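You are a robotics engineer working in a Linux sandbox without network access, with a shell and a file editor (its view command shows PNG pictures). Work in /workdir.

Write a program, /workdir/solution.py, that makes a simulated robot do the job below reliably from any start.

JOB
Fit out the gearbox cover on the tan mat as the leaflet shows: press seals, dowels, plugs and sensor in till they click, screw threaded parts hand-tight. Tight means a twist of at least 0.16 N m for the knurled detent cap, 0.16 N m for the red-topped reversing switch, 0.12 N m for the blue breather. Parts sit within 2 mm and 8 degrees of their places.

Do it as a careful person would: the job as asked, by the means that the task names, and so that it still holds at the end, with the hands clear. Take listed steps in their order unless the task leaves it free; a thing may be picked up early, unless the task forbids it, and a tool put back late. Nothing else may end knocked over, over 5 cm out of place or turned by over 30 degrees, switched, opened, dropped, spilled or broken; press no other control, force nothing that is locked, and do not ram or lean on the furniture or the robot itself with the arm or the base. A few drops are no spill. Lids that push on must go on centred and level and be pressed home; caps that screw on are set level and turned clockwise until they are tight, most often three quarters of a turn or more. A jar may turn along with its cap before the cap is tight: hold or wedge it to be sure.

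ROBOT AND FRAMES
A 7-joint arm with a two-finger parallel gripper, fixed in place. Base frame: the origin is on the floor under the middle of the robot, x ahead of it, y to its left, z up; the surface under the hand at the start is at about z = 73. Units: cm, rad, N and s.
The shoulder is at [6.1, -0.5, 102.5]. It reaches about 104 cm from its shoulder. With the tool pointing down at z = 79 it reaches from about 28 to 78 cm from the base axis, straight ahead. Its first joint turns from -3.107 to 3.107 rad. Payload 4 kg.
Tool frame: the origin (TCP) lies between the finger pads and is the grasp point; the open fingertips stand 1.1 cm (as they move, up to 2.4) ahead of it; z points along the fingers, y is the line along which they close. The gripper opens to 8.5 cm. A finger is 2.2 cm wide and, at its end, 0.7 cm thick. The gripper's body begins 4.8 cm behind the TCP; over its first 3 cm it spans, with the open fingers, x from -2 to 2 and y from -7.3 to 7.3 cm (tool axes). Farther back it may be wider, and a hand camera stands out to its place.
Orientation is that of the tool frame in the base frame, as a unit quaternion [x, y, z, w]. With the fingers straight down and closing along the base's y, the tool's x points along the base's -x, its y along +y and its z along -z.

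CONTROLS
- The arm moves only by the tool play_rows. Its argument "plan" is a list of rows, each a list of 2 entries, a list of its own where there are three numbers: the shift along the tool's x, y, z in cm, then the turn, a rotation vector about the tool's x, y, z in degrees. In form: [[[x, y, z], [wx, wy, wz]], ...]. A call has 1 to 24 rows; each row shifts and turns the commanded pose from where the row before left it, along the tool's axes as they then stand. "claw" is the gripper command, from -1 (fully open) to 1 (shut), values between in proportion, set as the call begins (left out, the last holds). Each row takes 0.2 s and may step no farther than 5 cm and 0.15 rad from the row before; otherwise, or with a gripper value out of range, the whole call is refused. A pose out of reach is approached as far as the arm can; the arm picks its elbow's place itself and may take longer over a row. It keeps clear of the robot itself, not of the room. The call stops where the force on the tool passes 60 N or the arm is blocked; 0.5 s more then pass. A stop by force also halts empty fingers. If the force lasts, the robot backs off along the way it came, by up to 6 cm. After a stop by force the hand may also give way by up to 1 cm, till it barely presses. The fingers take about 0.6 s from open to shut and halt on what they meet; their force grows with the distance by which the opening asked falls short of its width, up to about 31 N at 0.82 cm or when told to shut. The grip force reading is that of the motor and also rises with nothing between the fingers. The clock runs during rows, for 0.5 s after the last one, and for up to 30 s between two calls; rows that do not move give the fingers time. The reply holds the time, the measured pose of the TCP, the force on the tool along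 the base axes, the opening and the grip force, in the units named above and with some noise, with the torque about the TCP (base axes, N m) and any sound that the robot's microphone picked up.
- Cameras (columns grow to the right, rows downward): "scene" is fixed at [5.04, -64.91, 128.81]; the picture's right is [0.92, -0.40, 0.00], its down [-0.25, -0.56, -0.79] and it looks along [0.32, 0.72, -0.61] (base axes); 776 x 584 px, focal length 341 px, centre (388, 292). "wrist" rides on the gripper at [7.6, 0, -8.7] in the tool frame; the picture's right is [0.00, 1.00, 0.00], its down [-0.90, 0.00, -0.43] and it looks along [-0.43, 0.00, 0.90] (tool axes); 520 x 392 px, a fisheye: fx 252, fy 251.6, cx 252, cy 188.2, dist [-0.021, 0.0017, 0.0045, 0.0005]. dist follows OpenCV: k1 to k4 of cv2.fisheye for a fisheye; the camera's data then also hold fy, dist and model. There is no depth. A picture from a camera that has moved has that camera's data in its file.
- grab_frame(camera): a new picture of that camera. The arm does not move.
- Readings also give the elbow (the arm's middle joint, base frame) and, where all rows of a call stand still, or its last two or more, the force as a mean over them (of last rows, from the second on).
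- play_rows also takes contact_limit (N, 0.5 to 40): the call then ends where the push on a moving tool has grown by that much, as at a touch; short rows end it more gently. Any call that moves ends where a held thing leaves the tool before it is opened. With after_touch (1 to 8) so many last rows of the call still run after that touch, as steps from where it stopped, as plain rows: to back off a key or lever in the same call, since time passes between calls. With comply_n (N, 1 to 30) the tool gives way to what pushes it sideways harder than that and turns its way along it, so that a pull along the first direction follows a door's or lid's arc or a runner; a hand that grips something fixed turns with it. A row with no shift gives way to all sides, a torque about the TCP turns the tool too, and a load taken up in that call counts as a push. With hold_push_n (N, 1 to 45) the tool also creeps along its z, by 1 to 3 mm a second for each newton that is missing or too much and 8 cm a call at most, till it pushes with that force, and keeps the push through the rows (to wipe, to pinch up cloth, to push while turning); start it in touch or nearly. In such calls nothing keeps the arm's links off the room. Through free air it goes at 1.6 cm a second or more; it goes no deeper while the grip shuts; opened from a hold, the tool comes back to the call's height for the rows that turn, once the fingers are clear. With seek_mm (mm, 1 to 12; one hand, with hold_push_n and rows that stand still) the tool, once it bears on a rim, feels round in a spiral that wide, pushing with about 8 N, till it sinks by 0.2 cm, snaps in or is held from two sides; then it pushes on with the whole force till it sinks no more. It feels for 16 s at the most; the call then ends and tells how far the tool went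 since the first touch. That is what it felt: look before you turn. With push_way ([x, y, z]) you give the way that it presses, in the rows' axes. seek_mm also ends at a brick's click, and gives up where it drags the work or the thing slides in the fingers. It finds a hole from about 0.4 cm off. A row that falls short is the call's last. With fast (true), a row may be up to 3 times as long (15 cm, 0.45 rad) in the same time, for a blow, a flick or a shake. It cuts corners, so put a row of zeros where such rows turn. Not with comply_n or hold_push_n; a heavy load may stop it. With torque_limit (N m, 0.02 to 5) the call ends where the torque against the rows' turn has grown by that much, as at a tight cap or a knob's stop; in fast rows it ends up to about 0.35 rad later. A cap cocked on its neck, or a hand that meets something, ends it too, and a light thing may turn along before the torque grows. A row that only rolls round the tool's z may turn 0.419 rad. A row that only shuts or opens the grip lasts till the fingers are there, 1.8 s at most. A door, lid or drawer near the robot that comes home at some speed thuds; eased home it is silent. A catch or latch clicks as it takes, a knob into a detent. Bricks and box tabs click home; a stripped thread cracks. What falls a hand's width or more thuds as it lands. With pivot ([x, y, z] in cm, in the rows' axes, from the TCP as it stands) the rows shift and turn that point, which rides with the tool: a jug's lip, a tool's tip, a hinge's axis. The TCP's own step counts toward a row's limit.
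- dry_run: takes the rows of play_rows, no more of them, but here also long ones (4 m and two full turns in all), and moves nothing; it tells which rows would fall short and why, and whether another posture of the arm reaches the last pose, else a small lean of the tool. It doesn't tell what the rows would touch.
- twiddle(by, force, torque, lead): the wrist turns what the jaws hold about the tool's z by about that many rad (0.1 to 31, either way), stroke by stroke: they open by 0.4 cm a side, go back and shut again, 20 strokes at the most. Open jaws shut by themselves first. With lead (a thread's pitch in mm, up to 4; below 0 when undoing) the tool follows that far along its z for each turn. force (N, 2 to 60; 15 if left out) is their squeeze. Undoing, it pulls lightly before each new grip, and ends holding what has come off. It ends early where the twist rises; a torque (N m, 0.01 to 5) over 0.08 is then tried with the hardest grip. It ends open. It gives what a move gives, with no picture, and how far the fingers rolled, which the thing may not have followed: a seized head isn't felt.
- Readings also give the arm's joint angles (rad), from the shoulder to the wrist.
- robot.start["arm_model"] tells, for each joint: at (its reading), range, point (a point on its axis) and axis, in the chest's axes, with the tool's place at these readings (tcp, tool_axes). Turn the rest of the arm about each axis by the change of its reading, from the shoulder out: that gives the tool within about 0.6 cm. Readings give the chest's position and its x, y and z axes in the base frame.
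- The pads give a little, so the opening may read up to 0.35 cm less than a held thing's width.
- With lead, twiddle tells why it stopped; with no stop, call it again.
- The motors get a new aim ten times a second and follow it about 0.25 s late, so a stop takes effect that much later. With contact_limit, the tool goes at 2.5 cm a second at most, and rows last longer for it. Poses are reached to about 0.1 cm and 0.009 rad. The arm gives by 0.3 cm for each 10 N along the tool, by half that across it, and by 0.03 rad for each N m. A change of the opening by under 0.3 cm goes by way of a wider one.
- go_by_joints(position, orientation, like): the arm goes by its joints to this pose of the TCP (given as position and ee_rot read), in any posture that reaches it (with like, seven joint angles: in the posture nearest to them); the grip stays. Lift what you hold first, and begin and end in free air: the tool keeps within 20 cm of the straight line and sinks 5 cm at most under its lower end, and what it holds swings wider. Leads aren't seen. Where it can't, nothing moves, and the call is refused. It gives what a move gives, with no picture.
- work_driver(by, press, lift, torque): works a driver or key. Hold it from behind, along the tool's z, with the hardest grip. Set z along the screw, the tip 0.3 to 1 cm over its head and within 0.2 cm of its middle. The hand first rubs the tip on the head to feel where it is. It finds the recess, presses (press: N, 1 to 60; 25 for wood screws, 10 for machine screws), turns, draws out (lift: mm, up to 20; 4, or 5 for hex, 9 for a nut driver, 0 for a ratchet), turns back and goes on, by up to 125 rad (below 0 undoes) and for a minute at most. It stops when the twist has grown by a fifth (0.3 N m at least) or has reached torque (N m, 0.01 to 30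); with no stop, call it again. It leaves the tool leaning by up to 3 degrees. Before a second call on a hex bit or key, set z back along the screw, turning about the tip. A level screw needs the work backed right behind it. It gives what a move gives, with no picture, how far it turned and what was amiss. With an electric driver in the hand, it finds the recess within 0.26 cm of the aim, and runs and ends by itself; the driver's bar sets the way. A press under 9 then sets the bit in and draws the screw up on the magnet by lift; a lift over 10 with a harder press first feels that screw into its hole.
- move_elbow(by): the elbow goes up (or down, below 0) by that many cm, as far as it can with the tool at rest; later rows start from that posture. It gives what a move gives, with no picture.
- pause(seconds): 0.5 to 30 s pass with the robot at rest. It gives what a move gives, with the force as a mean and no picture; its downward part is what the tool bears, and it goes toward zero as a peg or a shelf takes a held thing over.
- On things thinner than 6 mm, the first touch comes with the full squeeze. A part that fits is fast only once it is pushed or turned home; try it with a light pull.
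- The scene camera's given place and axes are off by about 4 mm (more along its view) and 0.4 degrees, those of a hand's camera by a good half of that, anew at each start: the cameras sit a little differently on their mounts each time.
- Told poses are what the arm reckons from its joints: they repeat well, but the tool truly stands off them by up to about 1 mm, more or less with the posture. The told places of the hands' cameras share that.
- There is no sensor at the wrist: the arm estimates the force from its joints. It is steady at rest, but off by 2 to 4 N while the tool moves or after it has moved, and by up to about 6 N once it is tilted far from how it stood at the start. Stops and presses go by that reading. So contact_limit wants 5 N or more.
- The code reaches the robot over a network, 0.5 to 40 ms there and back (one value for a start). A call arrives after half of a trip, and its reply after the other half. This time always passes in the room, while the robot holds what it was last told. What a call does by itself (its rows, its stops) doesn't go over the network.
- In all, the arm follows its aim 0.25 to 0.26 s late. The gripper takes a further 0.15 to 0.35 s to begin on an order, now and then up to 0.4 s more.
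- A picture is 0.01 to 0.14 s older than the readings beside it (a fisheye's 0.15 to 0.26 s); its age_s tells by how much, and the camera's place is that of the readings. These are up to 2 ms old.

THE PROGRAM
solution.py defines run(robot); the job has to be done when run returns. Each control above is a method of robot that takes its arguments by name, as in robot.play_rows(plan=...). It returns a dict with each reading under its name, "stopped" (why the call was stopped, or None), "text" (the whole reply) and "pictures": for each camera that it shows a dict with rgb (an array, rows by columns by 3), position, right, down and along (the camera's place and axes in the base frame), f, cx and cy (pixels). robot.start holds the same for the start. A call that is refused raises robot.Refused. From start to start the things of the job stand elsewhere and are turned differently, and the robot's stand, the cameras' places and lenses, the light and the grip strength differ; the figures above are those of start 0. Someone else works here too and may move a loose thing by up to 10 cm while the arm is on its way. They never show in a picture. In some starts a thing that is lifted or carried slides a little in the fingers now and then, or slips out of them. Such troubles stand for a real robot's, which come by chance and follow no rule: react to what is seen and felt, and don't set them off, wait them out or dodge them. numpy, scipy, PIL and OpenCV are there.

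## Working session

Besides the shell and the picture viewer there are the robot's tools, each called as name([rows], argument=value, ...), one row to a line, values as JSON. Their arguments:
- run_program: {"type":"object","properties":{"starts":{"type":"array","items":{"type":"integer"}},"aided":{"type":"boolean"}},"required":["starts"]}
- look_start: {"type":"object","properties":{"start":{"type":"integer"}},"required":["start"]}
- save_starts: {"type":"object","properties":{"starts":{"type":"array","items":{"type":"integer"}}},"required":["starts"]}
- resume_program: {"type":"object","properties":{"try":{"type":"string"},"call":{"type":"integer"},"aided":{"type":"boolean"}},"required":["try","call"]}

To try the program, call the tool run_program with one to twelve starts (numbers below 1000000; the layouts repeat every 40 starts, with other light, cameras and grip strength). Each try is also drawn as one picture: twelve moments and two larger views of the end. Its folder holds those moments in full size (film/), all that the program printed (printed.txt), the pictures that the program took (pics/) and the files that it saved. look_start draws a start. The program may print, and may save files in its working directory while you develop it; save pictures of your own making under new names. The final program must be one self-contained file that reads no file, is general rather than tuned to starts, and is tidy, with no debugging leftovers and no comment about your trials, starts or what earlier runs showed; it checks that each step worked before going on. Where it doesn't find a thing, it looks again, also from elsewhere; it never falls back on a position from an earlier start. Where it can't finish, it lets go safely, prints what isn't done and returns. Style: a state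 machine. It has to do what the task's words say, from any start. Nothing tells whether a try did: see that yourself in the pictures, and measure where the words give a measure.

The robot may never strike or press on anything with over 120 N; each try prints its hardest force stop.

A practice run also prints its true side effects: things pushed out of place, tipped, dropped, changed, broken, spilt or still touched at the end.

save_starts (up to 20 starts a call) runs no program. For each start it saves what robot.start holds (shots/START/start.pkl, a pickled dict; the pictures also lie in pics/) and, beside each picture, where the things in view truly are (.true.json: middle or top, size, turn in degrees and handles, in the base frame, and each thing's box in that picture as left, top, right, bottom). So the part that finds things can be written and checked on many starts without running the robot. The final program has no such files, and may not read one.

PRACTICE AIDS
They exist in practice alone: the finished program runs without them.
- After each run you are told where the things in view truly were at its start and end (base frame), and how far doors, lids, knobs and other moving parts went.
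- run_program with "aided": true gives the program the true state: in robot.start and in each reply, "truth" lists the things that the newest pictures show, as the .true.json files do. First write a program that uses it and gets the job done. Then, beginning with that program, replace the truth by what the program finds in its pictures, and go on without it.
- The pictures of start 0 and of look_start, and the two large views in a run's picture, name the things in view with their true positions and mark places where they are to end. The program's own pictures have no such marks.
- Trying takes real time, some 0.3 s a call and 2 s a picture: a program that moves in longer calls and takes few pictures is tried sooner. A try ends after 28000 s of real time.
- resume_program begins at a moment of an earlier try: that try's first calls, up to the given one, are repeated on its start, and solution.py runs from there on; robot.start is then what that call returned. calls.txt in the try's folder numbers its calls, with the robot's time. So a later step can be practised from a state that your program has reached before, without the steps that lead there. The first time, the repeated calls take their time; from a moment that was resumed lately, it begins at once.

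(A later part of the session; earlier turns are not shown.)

```bash
cd /workdir; cat src/50_job.py
```

```text
# ---------------------------------------------------------------- the job

COVER_VIEWS = (((-1, -7, 77), 19, -1.5), ((-1, 7, 77), 19, -1.5), ((-2, 0, 77), 25, 0.0),
               ((-1, 7, 77), 19, 1.5), ((-1, -7, 77), 19, 1.5))
MAT_VIEWS = tuple(((x, y, TABLE), 28, 0.0) for x, y in ((16, 30), (-10, 26), (-15, 0), (-10, -26), (14, -29)))
CLOSE_VIEWS = tuple(((x, y, TABLE), 22, swivel) for x, y, swivel in (
    (22, 30, -0.4), (6, 28, 0.5), (-12, 30, 0.5), (-14, 12, -0.8), (-14, -8, 0.8), (-14, -28, -0.5),
    (0, -17, 0.6), (4, -30, -0.5), (22, -29, 0.4), (10, -7, 0.0), (10, 8, 0.0)))
TOUCH = 6
PRESSES = (14, 26, 40)
MAX_TRIES, MAX_FAULTS = 20, 5
CLEAR_HEIGHT = 95.0
THREAD_LEAD = 1.5


class Job:
    """A state machine: each state does one thing, checks it and returns the next state."""

    def __init__(self, robot):
        self.robot, self.arm = robot, Arm(robot)
        self.mount = np.zeros(6)
        self.station, self.bare_views, self.bare_with = None, [], []
        self.todo, self.undone = list(STEPS), []
        self.step = self.part = self.inspected = self.grip = None
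        self.trusted = []
        self.held = self.target = self.released = None
        self.tries = self.searches = self.offers = self.faults = 0
        self.fast = self.failed = False

    def run(self):
        state = self.find_cover
        while state:
            try:
                state = state()
            except Exception as fault:
                state = self.recover(fault)

    # ------------------------------------------------------------ tools of the states

    def look(self):
        return View(self.robot.grab_frame(camera="wrist")["pictures"]["wrist"], self.arm, self.mount)

    def move(self, *poses, **options):
        """A move through free air, taken up again once if it is stopped with an empty hand."""
        return self.arm.go(*poses, **options) or (not self.held and self.arm.go(poses[-1], **options))

    def travel(self, goal, opening=None, rest=0):
        load = self.held.part.corners if self.held else None
        path = self.station.route(self.arm.pose, goal, max(self.arm.opening, opening or 0), load)
        self.move(*path, step=2.2 if self.held else 4.5, opening=opening, rest=rest)
        return np.linalg.norm(self.arm.point - goal.point) < 1.5

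    def straighten(self, slack):
        """Brings the arm back to its plain posture if its elbow or wrist has wandered farther than the slack."""
        arm = self.arm
        if max(abs(arm.joints[2]), abs(arm.joints[4]), 1.1 - arm.joints[5]) > slack:
            rest = at_height(SHOULDER + 42 * flat(bearing_of(self.station.cover.origin)), 104)
            self.travel(Pose(rest, arm.pose.heading, 0.0))
            arm.unfold(rest)

    def look_from(self, pose):
        self.straighten(0.8)
        self.travel(pose, FULL_OPENING, rest=2)
        return self.look()

    def tour(self, sights):
        """Pictures of points in the cover's frame, each from a distance and with a swivel."""
        station = self.station
        poses = [station.viewpoint(station.cover.to_base(point), *rest) for point, *rest in sights]
        return [self.look_from(pose) for pose in poses if pose]

    def scenes(self, sights):
        return [Scene(view, self.station) for view in self.tour(sights)]

    def scenes_round(self, point):
        x, y, _ = self.station.cover.to_local(point)
        return self.scenes([((x + off, y, TABLE), 22, swivel) for off, swivel in ((2, -1.0), (-2, 1.0))])

    def missing(self):
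        """The kinds that are still needed and whose place is not known."""
        kinds = [step.kind for step in self.todo]
        for part in self.station.loose:
            if part.kind in kinds:
                kinds.remove(part.kind)
        return kinds

    def review(self, scenes):
        """Forgets the parts that have left their places on the mat; True if all are there."""
        loose, gone = self.station.loose, []
        for part in (part for part in loose if part.on_mat):
            for scene in scenes:
                scene.explain([other for other in loose if other is not part])
            near = [scene for scene in scenes if scene.shows_well(part)]
            if near and not still_there(best_shift(near, part, level_grid(0.4, 0.1))):
                gone.append(part)
        self.station.loose = [part for part in loose if part not in gone]
        return not gone

    def take_stock(self, scenes):
        self.review(scenes)
        if self.step and self.step.kind in self.missing():
            self.station.loose += filter(None, [find_fallen(scenes, self.station, self.step.kind)])
        self.station.loose += find_parts(scenes, self.station, self.missing())

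    def holding(self):
        arm, held = self.arm, self.held
        return arm.squeeze > 0.7 if held.kind in SOFT else arm.opening > min(0.5 * held.width, 0.6)

    def close_on(self, kind, width):
        """Shuts the jaws, only lightly on rubber."""
        self.arm.wait(3, opening=width - 1.3 if kind in SOFT else 0.0)

    def foot_height(self):
        return self.held.at(self.arm.pose).foot[2]

    def feel_down(self, pose, depth, force, step=0.2):
        """From a pose straight down till the push has grown by the force; True at a touch."""
        return not self.arm.go(shifted(pose, -depth * UP), step=step, contact_limit=force)

    def let_go(self, play=0.9):
        """Opens a little and draws the hand back."""
        self.arm.wait(3, opening=self.held.width + play if self.held else None)
        self.held = None
        self.arm.back_off(2.0, 1.0)
        self.move(within_reach(backed(self.arm.pose, 2)), step=2.0)

    # ------------------------------------------------------------ getting to know the station

    def find_cover(self):
        arm = self.arm
        cover, score = search_cover(View(self.robot.start["pictures"]["wrist"], arm, self.mount))
        first = bearing_of(cover.origin) if score > 0.5 else 0.4
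        arm.go(within_reach(arm.pose._replace(point=at_height(arm.point, 110))), opening=FULL_OPENING)
        arm.unfold(at_height(SHOULDER + 40 * flat(first), 110))
        for bearing in first + np.array([0, -0.5, -1.0, -1.5, 0.5, 1.0]):
            arm.go(Pose(at_height(SHOULDER + 54 * flat(bearing), 106), bearing, 0.25), rest=2)
            view = self.look()
            cover, score = search_cover(view)
            if score > 0.6:
                cover, self.mount, _ = fit_cover([view], cover, self.mount)
                self.station = Station(cover)
                return self.survey
        return self.finish

    def survey(self):
        self.bare_views = self.tour(COVER_VIEWS)
        views = self.bare_views + self.tour(MAT_VIEWS)
        cover, self.mount, error = fit_cover(views, self.station.cover, self.mount)
        if error > 0.5:
            self.tries += 1
            return self.find_cover if self.tries < 3 else self.finish
        self.station = Station(cover)
        leaflet = find_leaflet([Scene(view, self.station) for view in views], cover)
        if leaflet:
            self.station.place_leaflet(*leaflet)
        scenes = [Scene(view, self.station) for view in views]
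        self.take_stock(scenes)
        self.station.place_foreign(find_foreign(scenes, self.station))
        if self.missing():
            self.take_stock(self.scenes(CLOSE_VIEWS))
        self.trusted = list(self.station.loose)
        return self.next_step

    def search(self):
        """Looks for what has gone: round the hand, on the cover, ever more widely, and last by touch in its bore."""
        station = self.station
        scenes = self.scenes_round(self.arm.point)
        compared = [Scene(self.look_from(view.pose), station, view, self.bare_with) for view in self.bare_views]
        self.searches += 1
        self.take_stock(scenes + compared + (self.scenes(MAT_VIEWS) if self.searches % 3 == 0 else []))
        for sights in (MAT_VIEWS, CLOSE_VIEWS):
            if self.missing():
                self.take_stock(self.scenes(sights) + compared)
        if any(part.kind is self.step.kind for part in station.loose):
            return self.choose
        self.tries += MAX_TRIES // 2
        may_be_in = self.released and self.step.kind is not SPRING and self.tries <= MAX_TRIES
        return self.press if may_be_in else self.give_up("it was not found")

    def inspect(self):
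        """Looks closely at a part that does not stand as it should, from two sides."""
        station, part = self.station, self.part
        scenes = self.scenes_round(part.middle)
        station.loose = [other for other in station.loose if other is not part]
        self.inspected = find_fallen(scenes, station, part.kind, [part])
        if not self.inspected:
            station.missed.append(part)
            return self.search
        station.loose.append(self.inspected)
        return self.choose

    # ------------------------------------------------------------ one step of the leaflet

    def next_step(self):
        if not self.todo:
            return self.finish
        if self.step and self.step.kind is SMALL_SEAL:
            self.bare_views, self.bare_with = self.tour(COVER_VIEWS), list(self.station.fitted)
        self.step, self.released = self.todo[0], None
        self.station.shunned, self.station.missed = [], []
        self.tries = self.searches = 0
        if any(step.bore == self.step.bore for step, _ in self.undone):
            return self.give_up("the part below it is not in")
        return self.choose

    def choose(self):
        """Chooses a part and a grip; one that has fallen onto something comes first."""
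        self.tries += 1
        if self.tries > MAX_TRIES:
            return self.give_up("it took too many tries")
        parts = [part for part in self.station.loose if part.kind is self.step.kind]
        if not parts:
            return self.search
        parts = [part for part in parts if not part.on_mat] or parts
        grips = [(best_grip(self.station, part, self.step), part) for part in parts]
        self.grip, self.part = min(grips, key=lambda option: option[0].cost if option[0] else np.inf)
        part = self.part
        doubtful = not part.standing or not self.grip or (part.kind.turnover and part not in self.trusted)
        if part.on_mat and doubtful and part is not self.inspected:
            return self.inspect
        self.straighten(0.5)
        return self.approach if self.grip else self.sweep

    def approach(self):
        """Goes to just before the grip and looks whether the part is still as it was seen."""
        station, part = self.station, self.part
        if not self.travel(backed(self.grip.pose, STAND_OFF), self.grip.opening, rest=2):
            station.shunned.append(self.grip.pose)
            self.straighten(0.0)
            return self.choose
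        if not part.on_mat:
            return self.pick
        scene = Scene(self.look(), station)
        station.loose.remove(part)
        scene.explain(station.loose)
        self.part = refine([scene], part, 1.0)
        if not still_there(self.part):
            station.missed.append(part)
            return self.search
        station.loose.append(self.part)
        if part is not self.inspected and seems_to_lie(scene, self.part):
            return self.inspect
        self.inspected = self.part
        if not self.review([scene]):
            return self.search
        self.grip = best_grip(station, self.part, self.step)
        if not self.grip or np.linalg.norm(self.part.middle - part.middle) > 0.55:
            return self.choose
        return self.pick

    def sweep(self):
        """Pushes a part out of a tight spot with the shut fingers."""
        arm, plan = self.arm, best_sweep(self.station, self.part)
        if not plan:
            return self.give_up("the hand has no room to take it")
        pose, shift = plan
        self.station.shunned.append(pose)
        self.travel(within_reach(shifted(pose, 3 * UP)), 0.0)
        if arm.go(shifted(pose, 2.5 * UP), pose, step=0.5, contact_limit=8):
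            arm.go(shifted(pose, shift), step=0.4, contact_limit=12)
        eased = shifted(arm.pose, -0.3 * shift / np.linalg.norm(shift))
        arm.go(eased, within_reach(shifted(eased, 3 * UP)), step=1.0)
        self.station.loose.remove(self.part)
        return self.search

    def pick(self):
        """Grips the part, checks its width and lifts it."""
        arm, station, part, grip = self.arm, self.station, self.part, self.grip
        self.travel(backed(grip.pose, 4), grip.opening)
        arm.go(backed(grip.pose, 2.2), step=2.0)
        if arm.go(grip.pose, step=0.5, contact_limit=10):
            arm.settle(grip.pose)
        station.loose.remove(part)
        station.shunned.append(grip.pose)
        if np.linalg.norm(arm.point - grip.pose.point) > 0.6:
            self.let_go()
            return self.search
        arm.sounds.clear()
        self.fast = self.failed = False
        self.close_on(part.kind, grip.width)
        self.held = Held(grip.part, arm.pose, grip.width)
        self.held.centre()
        if not self.holding() or (part.standing and part.kind not in SOFT and abs(arm.opening - grip.width) > 0.27):
            stub = part.kind is PLUG and abs(arm.opening - np.ptp(PLUG.stack[0].outline)) < 0.2
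            self.let_go(grip.opening - grip.width)
            if not stub:
                return self.search
            self.inspected = part.flipped()
            station.loose.append(self.inspected)
            return self.choose
        if part.kind not in SOFT:
            self.held.width = arm.opening
        if np.linalg.norm((part.middle - bore_centre(station.cover, self.step.bore))[:2]) < 1:
            self.target = grip.pose
            return self.take_out
        arm.go(shifted(arm.pose, 1.0 * UP), within_reach(shifted(arm.pose, 3.0 * UP)), step=1.0)
        if not self.holding():
            return self.lost
        station.shunned.pop()
        self.target = placing(station, self.held, self.step, SPARE_SPAN / 2) if grip.final else None
        return self.carry if self.target else self.set_down

    def set_down(self):
        """Puts the part on a free spot, standing if it can, to take it again with a better grip."""
        pose = resting_place(self.station, self.held, self.part.foot)
        self.travel(within_reach(shifted(pose, 2.5 * UP)))
        if not self.holding():
            return self.lost
        part = self.held.at(pose)
        upright = abs(part.axes[2, 2]) > 0.98
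        if self.arm.go(shifted(pose, (0.6 if upright else 0.3) * UP), step=0.5, contact_limit=8) and upright:
            self.feel_down(pose, 0.0 if self.held.kind in SOFT else 0.15, 5, step=0.1)
        self.let_go(1.2)
        self.part = resting(part.kind, at_height(part.middle, TABLE), turn_z(azimuth(part.axes[:, 0])))
        self.station.loose.append(self.part)
        if not self.grip.part.standing or self.failed:
            return self.inspect
        self.trusted.append(self.part)
        return self.choose

    def lost(self):
        self.held = None
        self.arm.wait(5)
        self.move(within_reach(shifted(self.arm.pose, 3 * UP)))
        return self.press if self.arm.heard("snap") else self.search

    def carry(self):
        """Takes the part to just above its bore."""
        step, self.offers, self.released = self.step, 0, (self.target, self.held)
        self.travel(within_reach(shifted(self.target, (step.entry - step.set + 2.5) * UP)), rest=1)
        return self.set_in if self.holding() else self.lost

    def set_in(self):
        """Lowers the part into its bore, feeling for the bore if it lands on the rim."""
        arm, step, target = self.arm, self.step, self.target
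        above = shifted(target, (step.entry - step.set + 0.35) * UP)
        if arm.go(above, step=0.5, contact_limit=8):
            arm.settle(above)
        if not self.holding():
            return self.lost
        if step.kind in SOFT:
            return self.work_on
        self.feel_down(target, 0.3 if step.finish == "screw" else 0.0, TOUCH, step=0.15)
        if not self.entered():
            arm.wait(2, hold_push_n=9, seek_mm=6, push_way=(-UP @ arm.axes).tolist())
        if not self.entered():
            return self.take_out
        if step.finish == "screw":
            return self.start_thread
        self.released = arm.pose, self.held
        self.let_go(0.7)
        return self.press

    def work_on(self):
        """Rests a seal on its bearing, lets it come nearly round and works it down in small circles."""
        arm, target = self.arm, self.target
        arm.go(shifted(target, 0.45 * UP))
        arm.wait(2, opening=self.held.width - 0.6)
        circling = [shifted(target, 0.18 * flat(k * np.pi / 4) + 0.45 * max(1 - k / 8, 0) * UP) for k in range(17)]
        arm.go(*circling, target, step=0.14)
        self.let_go(0.7)
        return self.press

    def entered(self):
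        step = self.step
        deep_enough = BORES[step.bore].rim - 0.35 if step.finish == "slip" else step.set + 0.25
        return self.arm.heard("snap") or self.foot_height() < deep_enough

    def press(self):
        """Presses the part home with the fingertips and checks its height by touch."""
        arm, step = self.arm, self.step
        height = max([step.seat + step.kind.length] + [part.post[3] for part in self.station.at_bore(step.bore)])
        top = at_height(bore_centre(self.station.cover, step.bore), height)
        opening = step.kind.width - 1.6 if step.kind.width > 2 else 0.0
        pose = working_pose(self.station, top, opening, step.bore)
        above = shifted(pose, (step.set - step.seat + 0.8) * UP)
        near = np.linalg.norm(arm.point - above.point) < 6
        (self.move if near else self.travel)(within_reach(shifted(above, 1.5 * UP)), opening=opening)
        if arm.go(above, step=0.5, contact_limit=8):
            arm.settle(above, 0.1)
        for force in PRESSES if step.finish == "click" else (TOUCH,):
            self.feel_down(pose, 0.35 + 0.035 * force, force, step=0.12)
            excess = arm.point[2] - pose.point[2]
            arm.go(shifted(pose, (max(excess, 0) + 0.3) * UP))
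            clicked = step.finish != "click" or arm.heard("snap") or (self.fast and abs(excess) < 0.25)
            proud = excess > step.entry - step.seat - 0.15 and not (step.kind in SOFT and force == PRESSES[0])
            if clicked or proud or excess < -0.25:
                break
        self.move(within_reach(backed(above, 3)))
        if clicked and (abs(excess) < 0.25 or step.finish == "click"):
            return self.done
        return self.search if excess < -0.25 else self.retake

    def start_thread(self):
        """Turns the part a little under a light push; a light pull tells whether its thread has caught."""
        arm = self.arm
        arm.play([[[0.0, 0.0, 0.0], [0.0, 0.0, 10.0]]] * 7, hold_push_n=6)
        height = arm.point[2]
        arm.back_off(1.6, 0.15, contact_limit=12)
        if arm.point[2] < height + 0.3:
            return self.screw
        self.offers += 1
        return self.set_in if self.offers < 3 else self.take_out

    def screw(self):
        """Turns the part in till the twist is reached."""
        arm = self.arm
        for _ in range(3):
            arm.read(self.robot.twiddle(by=24.0, lead=THREAD_LEAD, torque=self.step.twist))
            if arm.stopped:
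                break
        self.released = self.target._replace(point=arm.point), self.held
        tight = "torque asked" in (arm.stopped or "")
        self.let_go(1.2)
        return self.press if tight else self.retake

    def retake(self):
        """Grips a part that does not sit right where the hand left it, and unscrews it if need be."""
        arm, (pose, held) = self.arm, self.released
        self.travel(within_reach(backed(pose, 3)), held.width + 1.0)
        arm.go(pose, step=0.4, contact_limit=8)
        for _ in range(2 if self.step.finish == "screw" else 0):
            arm.read(self.robot.twiddle(by=-24.0, lead=-THREAD_LEAD))
            if arm.stopped:
                break
        self.close_on(held.kind, held.width)
        self.held = held
        over_bearing = held.kind in SOFT and arm.opening > held.width - 0.55
        return self.stuck if over_bearing else self.take_out

    def take_out(self):
        """Lifts a part that did not go in, to take it anew from the mat."""
        arm, height = self.arm, self.arm.point[2]
        rise = max(self.step.entry + 2.5 - self.foot_height(), 2.0)
        arm.go(within_reach(shifted(arm.pose, rise * UP)), step=0.4, contact_limit=15)
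        if not self.holding():
            return self.lost
        self.failed = True
        return self.set_down if arm.point[2] > height + 0.8 else self.stuck

    def stuck(self):
        """A part that has caught in its bore or on its bearing is driven home from there."""
        self.tries += 3
        self.fast = True
        if self.step.finish == "screw" and self.tries <= MAX_TRIES:
            return self.screw
        self.released = self.arm.pose, self.held
        self.let_go()
        return self.press if self.tries <= MAX_TRIES else self.give_up("it is stuck in its bore")

    def done(self):
        step, cover = self.todo.pop(0), self.station.cover
        foot = at_height(bore_centre(cover, step.bore), step.seat)
        self.station.fitted.append(Part(step.kind, foot, turn_z(cover.angle + np.pi)))
        return self.next_step

    # ------------------------------------------------------------ ending

    def give_up(self, why):
        self.undone.append((self.todo.pop(0), why))
        return self.next_step

    def recover(self, fault):
        """Takes the step up again after a refused call or another fault, and ends if they keep coming."""
        print(f"Fault: {fault}")
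        self.faults += 1
        if self.faults > MAX_FAULTS + 2:
            return self.report
        if self.faults > MAX_FAULTS or not (self.step and self.todo):
            return self.finish
        return self.set_down if self.held else self.choose

    def finish(self):
        """Lowers what the hand still holds till it rests, and takes the hand clear."""
        arm = self.arm
        if self.held:
            self.feel_down(arm.pose, self.held.at(arm.pose).floor - TABLE, TOUCH, step=0.5)
            self.let_go()
        arm.go(within_reach(shifted(arm.pose, max(CLEAR_HEIGHT - arm.point[2], 0) * UP)))
        return self.report

    def report(self):
        left = "the work was broken off" if self.step else "the cover was not found"
        for step, why in self.undone + [(step, left) for step in self.todo]:
            print(f"Not done: {step.kind.name} ({step.bore}): {why}.")
        if not self.undone and not self.todo:
            print("All parts are fitted.")


def run(robot):
    Job(robot).run()
```

```bash
cd /workdir; . dev/show.sh; type show | head -20; show 023_start253 24 80 200
```

```text
show is a function
show () 
{ 
    awk -v a=$2 -v b=$3 '/^   [0-9]+ /{n=$1} n>=a && n<=b' runs/$1/log.txt | grep -v " picture " | sed -e 's/ j \[.*//' -e "s/[{}']//g" -e 's/contact_limit/lim/' | cut -c1-${4:-175}
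}
  missing [] odd []
next_step  sw -0 tilt 30
choose large ball bearing/large sw -0 tilt 30
approach large ball bearing/large sw -0 tilt 30
   25 t71 14 claw: -0.46 p[42.88, 41.06, 81.96] f[1, 2, 0] w6.23 g0.0 
pick large ball bearing/large sw 0 tilt 0
  part [42.89 41.01 73.  ] axis [0. 0. 1.] q 1.63 grip cost 0.00 w 4.7 open 6.2 tilt 0
   27 t72 1 claw: -0.46 p[42.87, 40.97, 80.01] f[1, 1, 1] w6.23 g0.1 
   28 t73 1  p[42.94, 41.08, 78.06] f[0, 0, 3] w6.23 g0.1 
   29 t74 5 lim: 10 p[42.83, 40.98, 75.77] f[2, 1, 2] w6.19 g0.1 
   30 t75 1  p[42.89, 41.04, 75.94] f[3, 2, 2] w6.23 g0.2 
   31 t77 3 claw: 1.0 p[42.87, 41.0, 75.92] f[2, 1, 2] w4.57 g35.0 
   32 t78 4  p[42.9, 40.98, 78.94] f[0, 2, -1] w4.57 g34.2 
carry large ball bearing/large sw 0 tilt -0
   33 t81 11  p[62.62, 32.72, 82.38] f[0, 1, 1] w3.64 g0.0 
set_in large ball bearing/large sw -0 tilt 0
   34 t82 5 lim: 8 p[62.65, 32.75, 82.51] f[1, -1, 0] w0.0 g23.1 stopped in row 1: the held thing left the tool; the commanded pose is now the measured one
lost large ball bearing/large sw -0 tilt 0
   35 t83 5  p[62.67, 32.73, 82.47] f[1, -1, 1] w0.0 g27.9 
   36 t84 1  p[62.6, 32.75, 85.52] f[-1, 0, 0] w0.0 g27.6 
search large ball bearing/large sw -0 tilt 0
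   37 t87 11 claw: -1.0 p[59.02, 36.64, 84.89] f[-1, -1, 0] w8.53 g0.1 
   39 t91 18 claw: -1.0 p[60.94, 25.72, 84.96] f[2, 0, 0] w8.53 g0.1 
   41 t97 24 claw: -1.0 p[70.93, 26.17, 85.91] f[1, 0, 0] w8.53 g0.0 
   43 t99 6 claw: -1.0 p[60.06, 35.52, 85.98] f[0, 1, 1] w8.53 g0.0 
   45 t103 14 claw: -1.0 p[62.3, 22.99, 91.94] f[0, 0, 2] w8.53 g0.1 
   47 t107 15 claw: -1.0 p[65.36, 25.67, 85.69] f[0, 1, 1] w8.53 g0.1 
   49 t108 5 claw: -1.0 p[74.25, 15.49, 86.0] f[0, 2, 2] w8.53 g0.0 
  missing [] odd [(large ball b, [62.8, 32.4, 76.8], [-0.14, 0.23, 0.96], 8267, 9147)]
choose large ball bearing/large sw 90 tilt 12
   51 t129 8  p[44.66, 16.04, 103.87] f[-1, 1, 0] w8.53 g0.0 
   52 t134 go_by_joints  p[44.66, 16.02, 103.99] f[0, 1, 0] w8.53 g0.1 
sweep large ball bearing/large sw -0 tilt -0
GAVE UP the hand has no room to take it
next_step large ball bearing/large sw -0 tilt -0
choose small ball bearing/small sw -0 tilt -0
approach small ball bearing/small sw -0 tilt -0
   53 t155 11 claw: -0.18 p[70.96, 1.3, 82.08] f[0, 0, 0] w5.0 g0.1 
pick small ball bearing/small sw 0 tilt -0
  part [70.89  1.22 73.  ] axis [0. 0. 1.] q 1.71 grip cost 0.00 w 3.5 open 5.0 tilt 0
   55 t156 1 claw: -0.18 p[70.88, 1.28, 80.06] f[2, 0, -1] w5.0 g0.1 
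   56 t157 1  p[70.97, 1.18, 78.3] f[1, 0, 3] w5.0 g0.1 
   57 t158 5 lim: 10 p[70.82, 1.22, 75.92] f[2, 0, 1] w5.0 g0.1 
   58 t159 1  p[70.92, 1.17, 76.06] f[0, 1, 0] w5.0 g0.1 
   59 t160 1  p[70.86, 1.31, 76.03] f[1, 1, 0] w5.0 g0.0 
   60 t160 1  p[70.92, 1.15, 76.07] f[2, 0, -1] w5.0 g0.1 
   61 t162 3 claw: 1.0 p[70.91, 1.15, 76.06] f[1, 0, -1] w3.49 g34.6 
   62 t163 4  p[70.89, 1.19, 79.1] f[1, 1, -1] w3.49 g34.4 
carry small ball bearing/small sw 0 tilt 0
   63 t167 16  p[69.99, 29.94, 82.46] f[-1, 1, 1] w3.49 g34.9 
set_in small ball bearing/small sw -0 tilt -0
   64 t169 5 lim: 8 p[70.06, 29.97, 80.38] f[-2, -2, 0] w3.49 g34.7 
   65 t169 1  p[70.0, 29.83, 80.41] f[0, -1, -1] w3.49 g35.0 
   66 t170 1  p[69.94, 29.87, 80.27] f[0, 0, -2] w3.49 g34.2 
   67 t171 1  p[70.03, 30.03, 80.39] f[1, -1, -2] w3.49 g34.5 
   68 t173 8 lim: 6 p[70.01, 29.85, 79.27] f[3, 0, 1] w3.49 g34.9 
   69 t174 3 claw: 0.01 p[70.0, 29.92, 79.26] f[2, 0, 0] w4.21 g0.0 
   70 t175 2  p[69.99, 29.92, 81.25] f[1, 0, 1] w4.21 g0.1 
   71 t176 2  p[70.01, 29.94, 83.27] f[-1, 2, 1] w4.21 g0.0 
press small ball bearing/small sw -0 tilt -0
   72 t177 1 claw: 0.55 p[69.98, 29.92, 82.27] f[-1, 1, 2] w1.87 g0.0 
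   73 t178 3 lim: 8 p[69.92, 29.89, 80.76] f[2, 1, 0] w1.87 g0.2 
   74 t181 12 lim: 6 p[70.01, 29.94, 80.0] f[0, 0, 0] w1.87 g0.1 stopped in row 12: TOUCH
   75 t182 1  p[70.01, 29.9, 80.33] f[-2, 0, 1] w1.87 g0.1 
   76 t183 1  p[69.91, 29.88, 83.67] f[-2, 1, -1] w1.87 g0.0 
done small ball bearing/small sw 0 tilt -0
next_step small ball bearing/small sw 0 tilt -0
GAVE UP the part below it is not in
next_step large oil seal/large sw 0 tilt -0
choose small oil seal/small sw 0 tilt -0
approach small oil seal/small sw 0 tilt -0
   77 t186 10 claw: -0.41 p[82.76, -2.68, 81.55] f[1, 0, 0] w6.01 g0.0 
pick small oil seal/small sw 0 tilt 12
  part [84.07 -2.71 73.  ] axis [-0. -0.  1.] q 1.92 grip cost 1.52 w 4.5 open 6.0 tilt 12
   79 t188 1 claw: -0.41 p[83.09, -2.65, 79.57] f[0, -2, 0] w6.01 g0.1 
   80 t189 1  p[83.4, -2.75, 77.91] f[1, 1, 0] w6.01 g0.0 
```

```bash
cd /workdir; cat src/10_base.py
```

```text
"""Fit out the gearbox cover in the order of its leaflet.

Units are cm, rad and N. The cover's frame has its origin midway between the dowel
bores, x towards the leaflet and y to the left; heights are those of the base frame.
"""
from collections import namedtuple

import cv2
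import numpy as np
from scipy.optimize import least_squares
from scipy.spatial.transform import Rotation

TABLE = 73.0
UP = np.array([0.0, 0.0, 1.0])

Bore = namedtuple("Bore", "x y rim radius boss")
BORES = {
    "large": Bore(0.2, 8.8, 76.94, 2.41, 3.0),
    "small": Bore(3.4, 1.6, 76.94, 1.81, 2.4),
    "detent": Bore(5.0, -4.6, 78.54, 0.79, 1.5),
    "vent": Bore(1.2, -9.8, 78.23, 0.65, 1.2),
    "switch": Bore(-5.2, -11.2, 77.62, 0.85, 1.6),
    "sensor": Bore(-1.8, -3.6, 78.02, 0.85, 1.4),
    "dowel 1": Bore(-5.8, 12.7, 77.33, 0.73, 1.3),
    "dowel 2": Bore(5.8, -12.7, 77.33, 0.73, 1.3),
    "port 1": Bore(6.4, 6.2, 77.23, 1.07, 1.6),
    "port 2": Bore(-6.0, 7.0, 77.23, 1.07, 1.6),
    "port 3": Bore(-5.2, 1.8, 77.23, 1.07, 1.6),
}


# ---------------------------------------------------------------- geometry

def wrap(angle):
    return (angle + np.pi) % (2 * np.pi) - np.pi


def turn_z(angle):
    c, s = np.cos(angle), np.sin(angle)
    return np.array([[c, -s, 0.0], [s, c, 0.0], [0.0, 0.0, 1.0]])


def flat(angle):
    return np.array([np.cos(angle), np.sin(angle), 0.0])


def at_height(point, z):
    return np.array([point[0], point[1], z], float)


def ring(count):
    angles = np.linspace(0, 2 * np.pi, count, endpoint=False)
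    return np.stack([np.cos(angles), np.sin(angles), 0 * angles], 1)


def box_points(xs, ys, zs, step):
    """A grid of points that fills a box."""
    axes = [np.linspace(a, b, int(abs(b - a) / step) + 2) for a, b in (xs, ys, zs)]
    return np.stack(np.meshgrid(*axes), -1).reshape(-1, 3)


def level_grid(reach, step):
    values = np.arange(-reach, reach + step / 2, step)
    return np.stack(np.meshgrid(values, values, [0.0]), -1).reshape(-1, 3)


class Frame:
    """A level frame: a place on the floor plan and a turn about the vertical."""

    def __init__(self, x, y, angle):
        self.origin, self.angle, self.axes = np.array([x, y, 0.0]), angle, turn_z(angle)

    def to_base(self, points):
        return np.asarray(points, float) @ self.axes.T + self.origin

    def to_local(self, points):
        return (np.asarray(points, float) - self.origin) @ self.axes


# ---------------------------------------------------------------- the arm

SHOULDER = np.array([6.1, -0.5, 102.5])
WRIST_TO_TCP = 30.95
UPPER_ARM, FOREARM = 42.1, 31.4
ARM_SPAN, SPARE_SPAN = (24.0, 72.0), 0.7
MAX_SWIVEL, MAX_BEND = 2.6, 1.95
FULL_OPENING = 8.5

# Heading is the direction in which the hand camera stands off the tool's axis;
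# tilt swings the fingers towards that side, about the line along which they close.
Pose = namedtuple("Pose", "point heading tilt")


def tool_axes(heading, tilt):
    c, s = np.cos(tilt), np.sin(tilt)
    return turn_z(heading) @ np.array([[c, 0.0, s], [0.0, -1.0, 0.0], [s, 0.0, -c]])


def bearing_of(point):
    return np.arctan2(point[1] - SHOULDER[1], point[0] - SHOULDER[0])


def wrist_of(pose):
    return pose.point - WRIST_TO_TCP * tool_axes(pose.heading, pose.tilt)[:, 2]


def reachable(pose, stretch=0.0):
    """Whether the arm reaches a pose with its elbow up, within the range of its wrist."""
    wrist = wrist_of(pose)
    span, bearing = np.linalg.norm(wrist - SHOULDER), bearing_of(wrist)
    if not ARM_SPAN[0] < span < ARM_SPAN[1] + stretch or abs(pose.heading - bearing) > MAX_SWIVEL:
        return False
    slope = (np.arcsin((wrist[2] - SHOULDER[2]) / span)
             - np.arccos((span ** 2 + FOREARM ** 2 - UPPER_ARM ** 2) / (2 * span * FOREARM)))
    forearm = np.cos(slope) * flat(bearing) + np.sin(slope) * UP
    return forearm @ (pose.point - wrist) > WRIST_TO_TCP * np.cos(MAX_BEND)


def within_reach(pose):
    """The pose, shifted level by as much as the arm's length asks."""
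    x, y, z = wrist_of(pose) - SHOULDER
    limits = np.sqrt(np.maximum(np.square(np.add(ARM_SPAN, [0, SPARE_SPAN])) - z * z, 1))
    out = np.hypot(x, y)
    return shifted(pose, np.array([x, y, 0]) * (np.clip(out, *limits) / out - 1))


def fingertip(opening):
    """How far the fingertips stand ahead of the TCP."""
    return np.sqrt(32.5 - (opening / 2 - 0.63) ** 2) - 3.3


def between(a, b, share):
    return Pose(*(u + (v - u) * share for u, v in zip(a, b)))


def shifted(pose, shift):
    return pose._replace(point=pose.point + shift)


class Arm:
    """Moves the tool through poses and keeps the newest readings."""

    STILL = [[0.0, 0.0, 0.0], [0.0, 0.0, 0.0]]

    def __init__(self, robot):
        self.robot = robot
        self.sounds = []
        self.read(robot.start)

    def read(self, reply):
        self.reply = reply
        self.point = np.array(reply["position"], float)
        self.axes = Rotation.from_quat(reply["ee_rot"]).as_matrix()
        self.opening, self.squeeze = reply["grip_width"], reply["grip_force"]
        self.joints = reply["joint angles"]
        self.stopped = reply["stopped"]
        self.sounds += [line for line in reply["text"].split("\n") if line.startswith("heard")]
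        heading = np.arctan2(self.axes[0, 1], -self.axes[1, 1])
        expected = bearing_of(self.point) + self.joints[6]
        heading = expected + wrap(heading - expected)
        tilt = np.arctan2(self.axes[:, 2] @ flat(heading), -self.axes[2, 2])
        self.pose = Pose(self.point, heading, tilt)

    def heard(self, *words):
        return any(word in sound for sound in self.sounds for word in words)

    def play(self, rows, opening=None, **options):
        if opening is not None:
            options["claw"] = float(np.clip(1 - 2 * opening / FULL_OPENING, -1, 1))
        for first in range(0, len(rows), 24):
            self.read(self.robot.play_rows(plan=rows[first:first + 24], **options))
            if self.stopped:
                return False
        return True

    def wait(self, rows=1, **options):
        return self.play([self.STILL] * rows, **options)

    def go(self, *poses, step=4.5, rest=0, **options):
        """Along straight lines through the poses; False if the call was stopped."""
        poses = (self.pose,) + poses
        lengths = [max(np.linalg.norm(b.point - a.point) / step,
                       np.hypot(b.heading - a.heading, b.tilt - a.tilt) / 0.125) + 1e-6
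                   for a, b in zip(poses, poses[1:])]
        way = np.r_[0, np.cumsum(lengths)]
        table = np.array([np.r_[pose.point, pose.heading, pose.tilt] for pose in poses])
        rows, point, axes = [], self.point, self.axes
        for at in np.linspace(0, way[-1], int(way[-1]) + 2)[1:]:
            via = np.array([np.interp(at, way, column) for column in table.T])
            spin = Rotation.from_matrix(axes.T @ tool_axes(*via[3:])).as_rotvec()
            spin *= min(1.0, 0.148 / (np.linalg.norm(spin) + 1e-9))
            rows.append([(axes.T @ (via[:3] - point)).tolist(), np.degrees(spin).tolist()])
            point, axes = via[:3], axes @ Rotation.from_rotvec(spin).as_matrix()
        return self.play(rows + [self.STILL] * rest, **options)

    def back_off(self, distance, step, **options):
        """Straight back along the fingers, whichever way the hand leans."""
        count = int(np.ceil(distance / step))
        return self.play([[[0.0, 0.0, -distance / count], [0.0, 0.0, 0.0]]] * count, **options)

    def settle(self, pose, within=0.05):
        """Works off what friction leaves of a move."""
        for _ in range(3):
            if np.linalg.norm((self.point - pose.point)[:2]) < within:
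                break
            self.go(pose)

    def unfold(self, point):
        """To a point in free air, with the elbow up and the wrist joint in mid-range."""
        heading = bearing_of(point)
        try:
            self.read(self.robot.go_by_joints(
                position=[float(v) for v in point],
                orientation=Rotation.from_matrix(tool_axes(heading, 0)).as_quat().tolist(),
                like=[float(heading), 0.3, 0.0, 1.5, 0.0, 1.3, 0.0]))
        except self.robot.Refused:
            self.go(Pose(point, heading, 0.0))


# ---------------------------------------------------------------- the hand camera

def finger_boxes(opening):
    """The gripper's moving parts as (x, y, z) ranges in the tool frame."""
    half, tip = opening / 2, fingertip(opening)
    for side in (-1, 1):
        for wide, inner, outer, low, high in ((1.1, 0.0, 0.7, 0.0, 3.8),
                                              (1.1, 0.7, 1.35, 0.65, 2.0),
                                              (1.2, 0.7, 1.9, 2.0, 3.2),
                                              (1.35, 0.7, 2.5, 3.2, 4.4),
                                              (1.95, 0.1, 1.4, 3.85, 5.3)):
            yield (-wide, wide), (side * (half + inner), side * (half + outer)), (tip - high, tip - low)


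class View:
    """One picture of the hand camera. The mount is its shift and turn from the told place."""

    def __init__(self, picture, arm, mount):
        self.picture = picture
        self.rgb = np.asarray(picture["rgb"], np.float32)
        self.grey = np.log(cv2.GaussianBlur(self.rgb.mean(2), (0, 0), 0.6) + 12)
        self.pose, self.tool, self.opening = arm.pose, (arm.point, arm.axes), arm.opening
        self.remount(mount)
        self.free = self.unblocked()

    def remount(self, mount):
        told = np.stack([self.picture[key] for key in ("right", "down", "along")], 1)
        self.eye = self.picture["position"] + told @ mount[:3]
        self.axes = told @ Rotation.from_rotvec(mount[3:]).as_matrix()

    def lens(self, angle):
        k, square = self.picture["dist"], angle * angle
        return 1 + square * (k[0] + square * (k[1] + square * (k[2] + square * k[3])))

    def project(self, points):
        p, pic = (points - self.eye) @ self.axes, self.picture
        off = np.hypot(p[..., 0], p[..., 1]) + 1e-9
        angle = np.minimum(np.arctan2(off, p[..., 2]), 1.5)
        scale = angle * self.lens(angle) / off
        return np.stack([pic["cx"] + pic["f"] * scale * p[..., 0],
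                         pic["cy"] + pic["fy"] * scale * p[..., 1]], -1)

    def rays(self, pixels):
        pic = self.picture
        x, y = (pixels[..., 0] - pic["cx"]) / pic["f"], (pixels[..., 1] - pic["cy"]) / pic["fy"]
        angle = bent = np.hypot(x, y) + 1e-9
        for _ in range(3):
            angle = bent / self.lens(angle)
        scale = np.sin(angle) / bent
        return np.stack([x * scale, y * scale, np.cos(angle)], -1) @ self.axes.T

    def on_level(self, pixels, z):
        rays = self.rays(pixels)
        return self.eye + rays * ((z - self.eye[2]) / np.minimum(rays[..., 2], -1e-3))[..., None]

    def unblocked(self):
        """The pixels that show neither the gripper nor the lens's dark rim."""
        rows, columns = self.grey.shape
        free = np.zeros((rows, columns), np.uint8)
        cv2.circle(free, (int(self.picture["cx"]), int(self.picture["cy"])), 258, 1, -1)
        free[[0, -1]] = free[:, [0, -1]] = 0
        point, axes = self.tool
        knuckle = fingertip(self.opening) - 4.3
        links = [((-2.0, 2.0), (y, y + 2.5), (-9.0, knuckle)) for y in (-7.5, -5.0, 2.5, 5.0)]
        links.append(((-2.0, 2.0), (-2.5, 2.5), (-9.0, -4.6)))
        for box in links + list(finger_boxes(self.opening)):
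            pixels = self.project(point + box_points(*box, 2.0) @ axes.T)
            cv2.fillConvexPoly(free, cv2.convexHull(pixels.round().astype(np.int32)), 0)
        return cv2.erode(free, np.ones((5, 5), np.uint8)).astype(np.float32)

    def sees(self, pixels):
        return sample(self.free, pixels) > 0.99


def sample(image, pixels, method=cv2.INTER_LINEAR):
    """Interpolated values of an image at an array of pixel places."""
    shape, count = pixels.shape[:-1], pixels[..., 0].size
    grid = np.zeros((count // 1024 + 1, 1024, 2), np.float32)
    grid.reshape(-1, 2)[:count] = pixels.reshape(-1, 2)
    values = cv2.remap(image, grid, None, method)
    return values.reshape(-1, *image.shape[2:])[:count].reshape(shape + image.shape[2:])


# ---------------------------------------------------------------- finding the cover

def bore_centre(cover, name):
    bore = BORES[name]
    return cover.to_base([bore.x, bore.y, bore.rim])


def search_cover(view):
    """Matches the pattern of dark bores; gives the best frame and its score."""
    cell, half = 0.25, 220
    corner = view.on_level(np.array([view.picture["cx"], view.picture["cy"] - 30]), 77.4)[:2] - half * cell
    x, y = np.meshgrid(*(corner[:, None] + cell * np.arange(2 * half)))
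    maps = {}
    for name, bore in BORES.items():
        pixels = view.project(np.stack([x, y, 0 * x + bore.rim], -1))
        grey, seen = sample(view.grey, pixels), view.sees(pixels)
        sides = []
        for way in ring(8):
            grid = np.zeros((41, 41), np.float32)
            for radius, sign in ((bore.radius + 0.25, 1), (bore.radius - 0.4, -1)):
                column, row = (20 + way[:2] * radius / cell).round().astype(int)
                grid[row, column] += sign
            sides.append(cv2.filter2D(grey, -1, grid))
        contrast = np.sort(sides, 0)[:3].mean(0)
        maps[name] = np.clip(contrast / (0.15 if bore.radius > 1.5 else 0.35), 0, 1) * seen
    maps = {name: cv2.dilate(m.astype(np.float32), np.ones((3, 3))) + 0.2 * m.astype(np.float32)
            for name, m in maps.items()}
    best = (-1.0, None)
    for angle in np.radians(np.arange(-180, 180, 1.5)):
        total = np.zeros((2 * half - 120,) * 2, np.float32)
        for name, bore in BORES.items():
            column, row = (60 + turn_z(angle)[:2, :2] @ [bore.x, bore.y] / cell).round().astype(int)
            total += maps[name][row:row + len(total), column:column + len(total)]
        _, score, _, place = cv2.minMaxLoc(total)
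        if score > best[0]:
            best = (score, Frame(*(corner + (np.array(place) + 60) * cell), angle))
    return best[1], best[0] / (1.2 * len(BORES))


def rim_shift(view, cover):
    """The level shift of the cover at which its rims stand out best in one picture."""
    shifts, total = level_grid(1.8, 0.15), 0
    for name, bore in BORES.items():
        outer, inner = (view.project(bore_centre(cover, name) + shifts[:, None] + radius * ring(16))
                        for radius in (bore.radius + 0.15, bore.radius - 0.15))
        contrast = np.tanh((sample(view.grey, outer) - sample(view.grey, inner)) / 0.4)
        total = total + (contrast * view.sees(outer) * view.sees(inner)).sum(1)
    return shifts[total.argmax()]


def rim_pixels(view, centre, radius, reach):
    """Where a bore's dark inside meets its bright rim, within reach of the expected circle."""
    ways, radii = ring(32), radius + np.linspace(-reach, reach, 25)
    pixels = view.project(centre + ways[:, None] * radii[:, None])
    slope = np.gradient(np.exp(sample(view.grey, pixels)), axis=1)
    peak = slope.max(1, keepdims=True)
    weight = np.clip(slope - 0.6 * peak, 0, None) + 1e-9
    good = (view.sees(pixels).all(1) & (peak[:, 0] > 0.35 * np.median(peak))
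            & (peak[:, 0] > 0) & (abs(slope.argmax(1) - 12) < 12))
    found = (weight * radii).sum(1) / weight.sum(1)
    return view.project(centre + ways * found[:, None])[good]


def rim_misfit(view, pixels, centre, radius):
    """Distances in pixels of rim points from a circle; blur may widen all of them alike."""
    off = np.linalg.norm(view.on_level(pixels, centre[2]) - centre, axis=1) - radius
    return (off - 0.8 * off.mean()) * view.picture["f"] / np.linalg.norm(centre - view.eye)


def fit_cover(views, cover, mount):
    """Refines the cover's frame and the camera's mount together.

    Also gives how far the picture that agrees least would have the cover shifted.
    """
    values = np.r_[cover.origin[:2], cover.angle, mount]
    spread = np.r_[[0.3] * 3, [0.004] * 3]

    def apply(values):
        for view in views:
            view.remount(values[3:])
        return Frame(*values[:3])

    def misfit(values):
        frame = apply(values)
        parts = [rim_misfit(view, pixels, bore_centre(frame, name), BORES[name].radius)
                 for view, name, pixels in rims]
        return np.concatenate(parts + [values[3:] / spread])

    for reach in (0.45, 0.4, 0.3, 0.2):
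        frame = apply(values)
        shifts = [rim_shift(view, frame) if reach > 0.35 else 0 for view in views]
        rims = [(view, name, rim_pixels(view, bore_centre(frame, name) + shift, bore.radius, reach))
                for view, shift in zip(views, shifts) for name, bore in BORES.items()]
        rims = [rim for rim in rims if len(rim[2]) >= 26]
        if len(rims) < 5:
            return cover, mount, np.inf
        values = least_squares(misfit, values, loss="soft_l1", f_scale=0.3,
                               x_scale=np.r_[0.1, 0.1, 0.01, spread], max_nfev=15).x
    frame = apply(values)
    facing = [view for view in views if np.linalg.norm((view.eye - frame.origin)[:2]) < 12]
    return frame, values[3:], max((np.linalg.norm(rim_shift(view, frame)) for view in facing), default=0.0)
```

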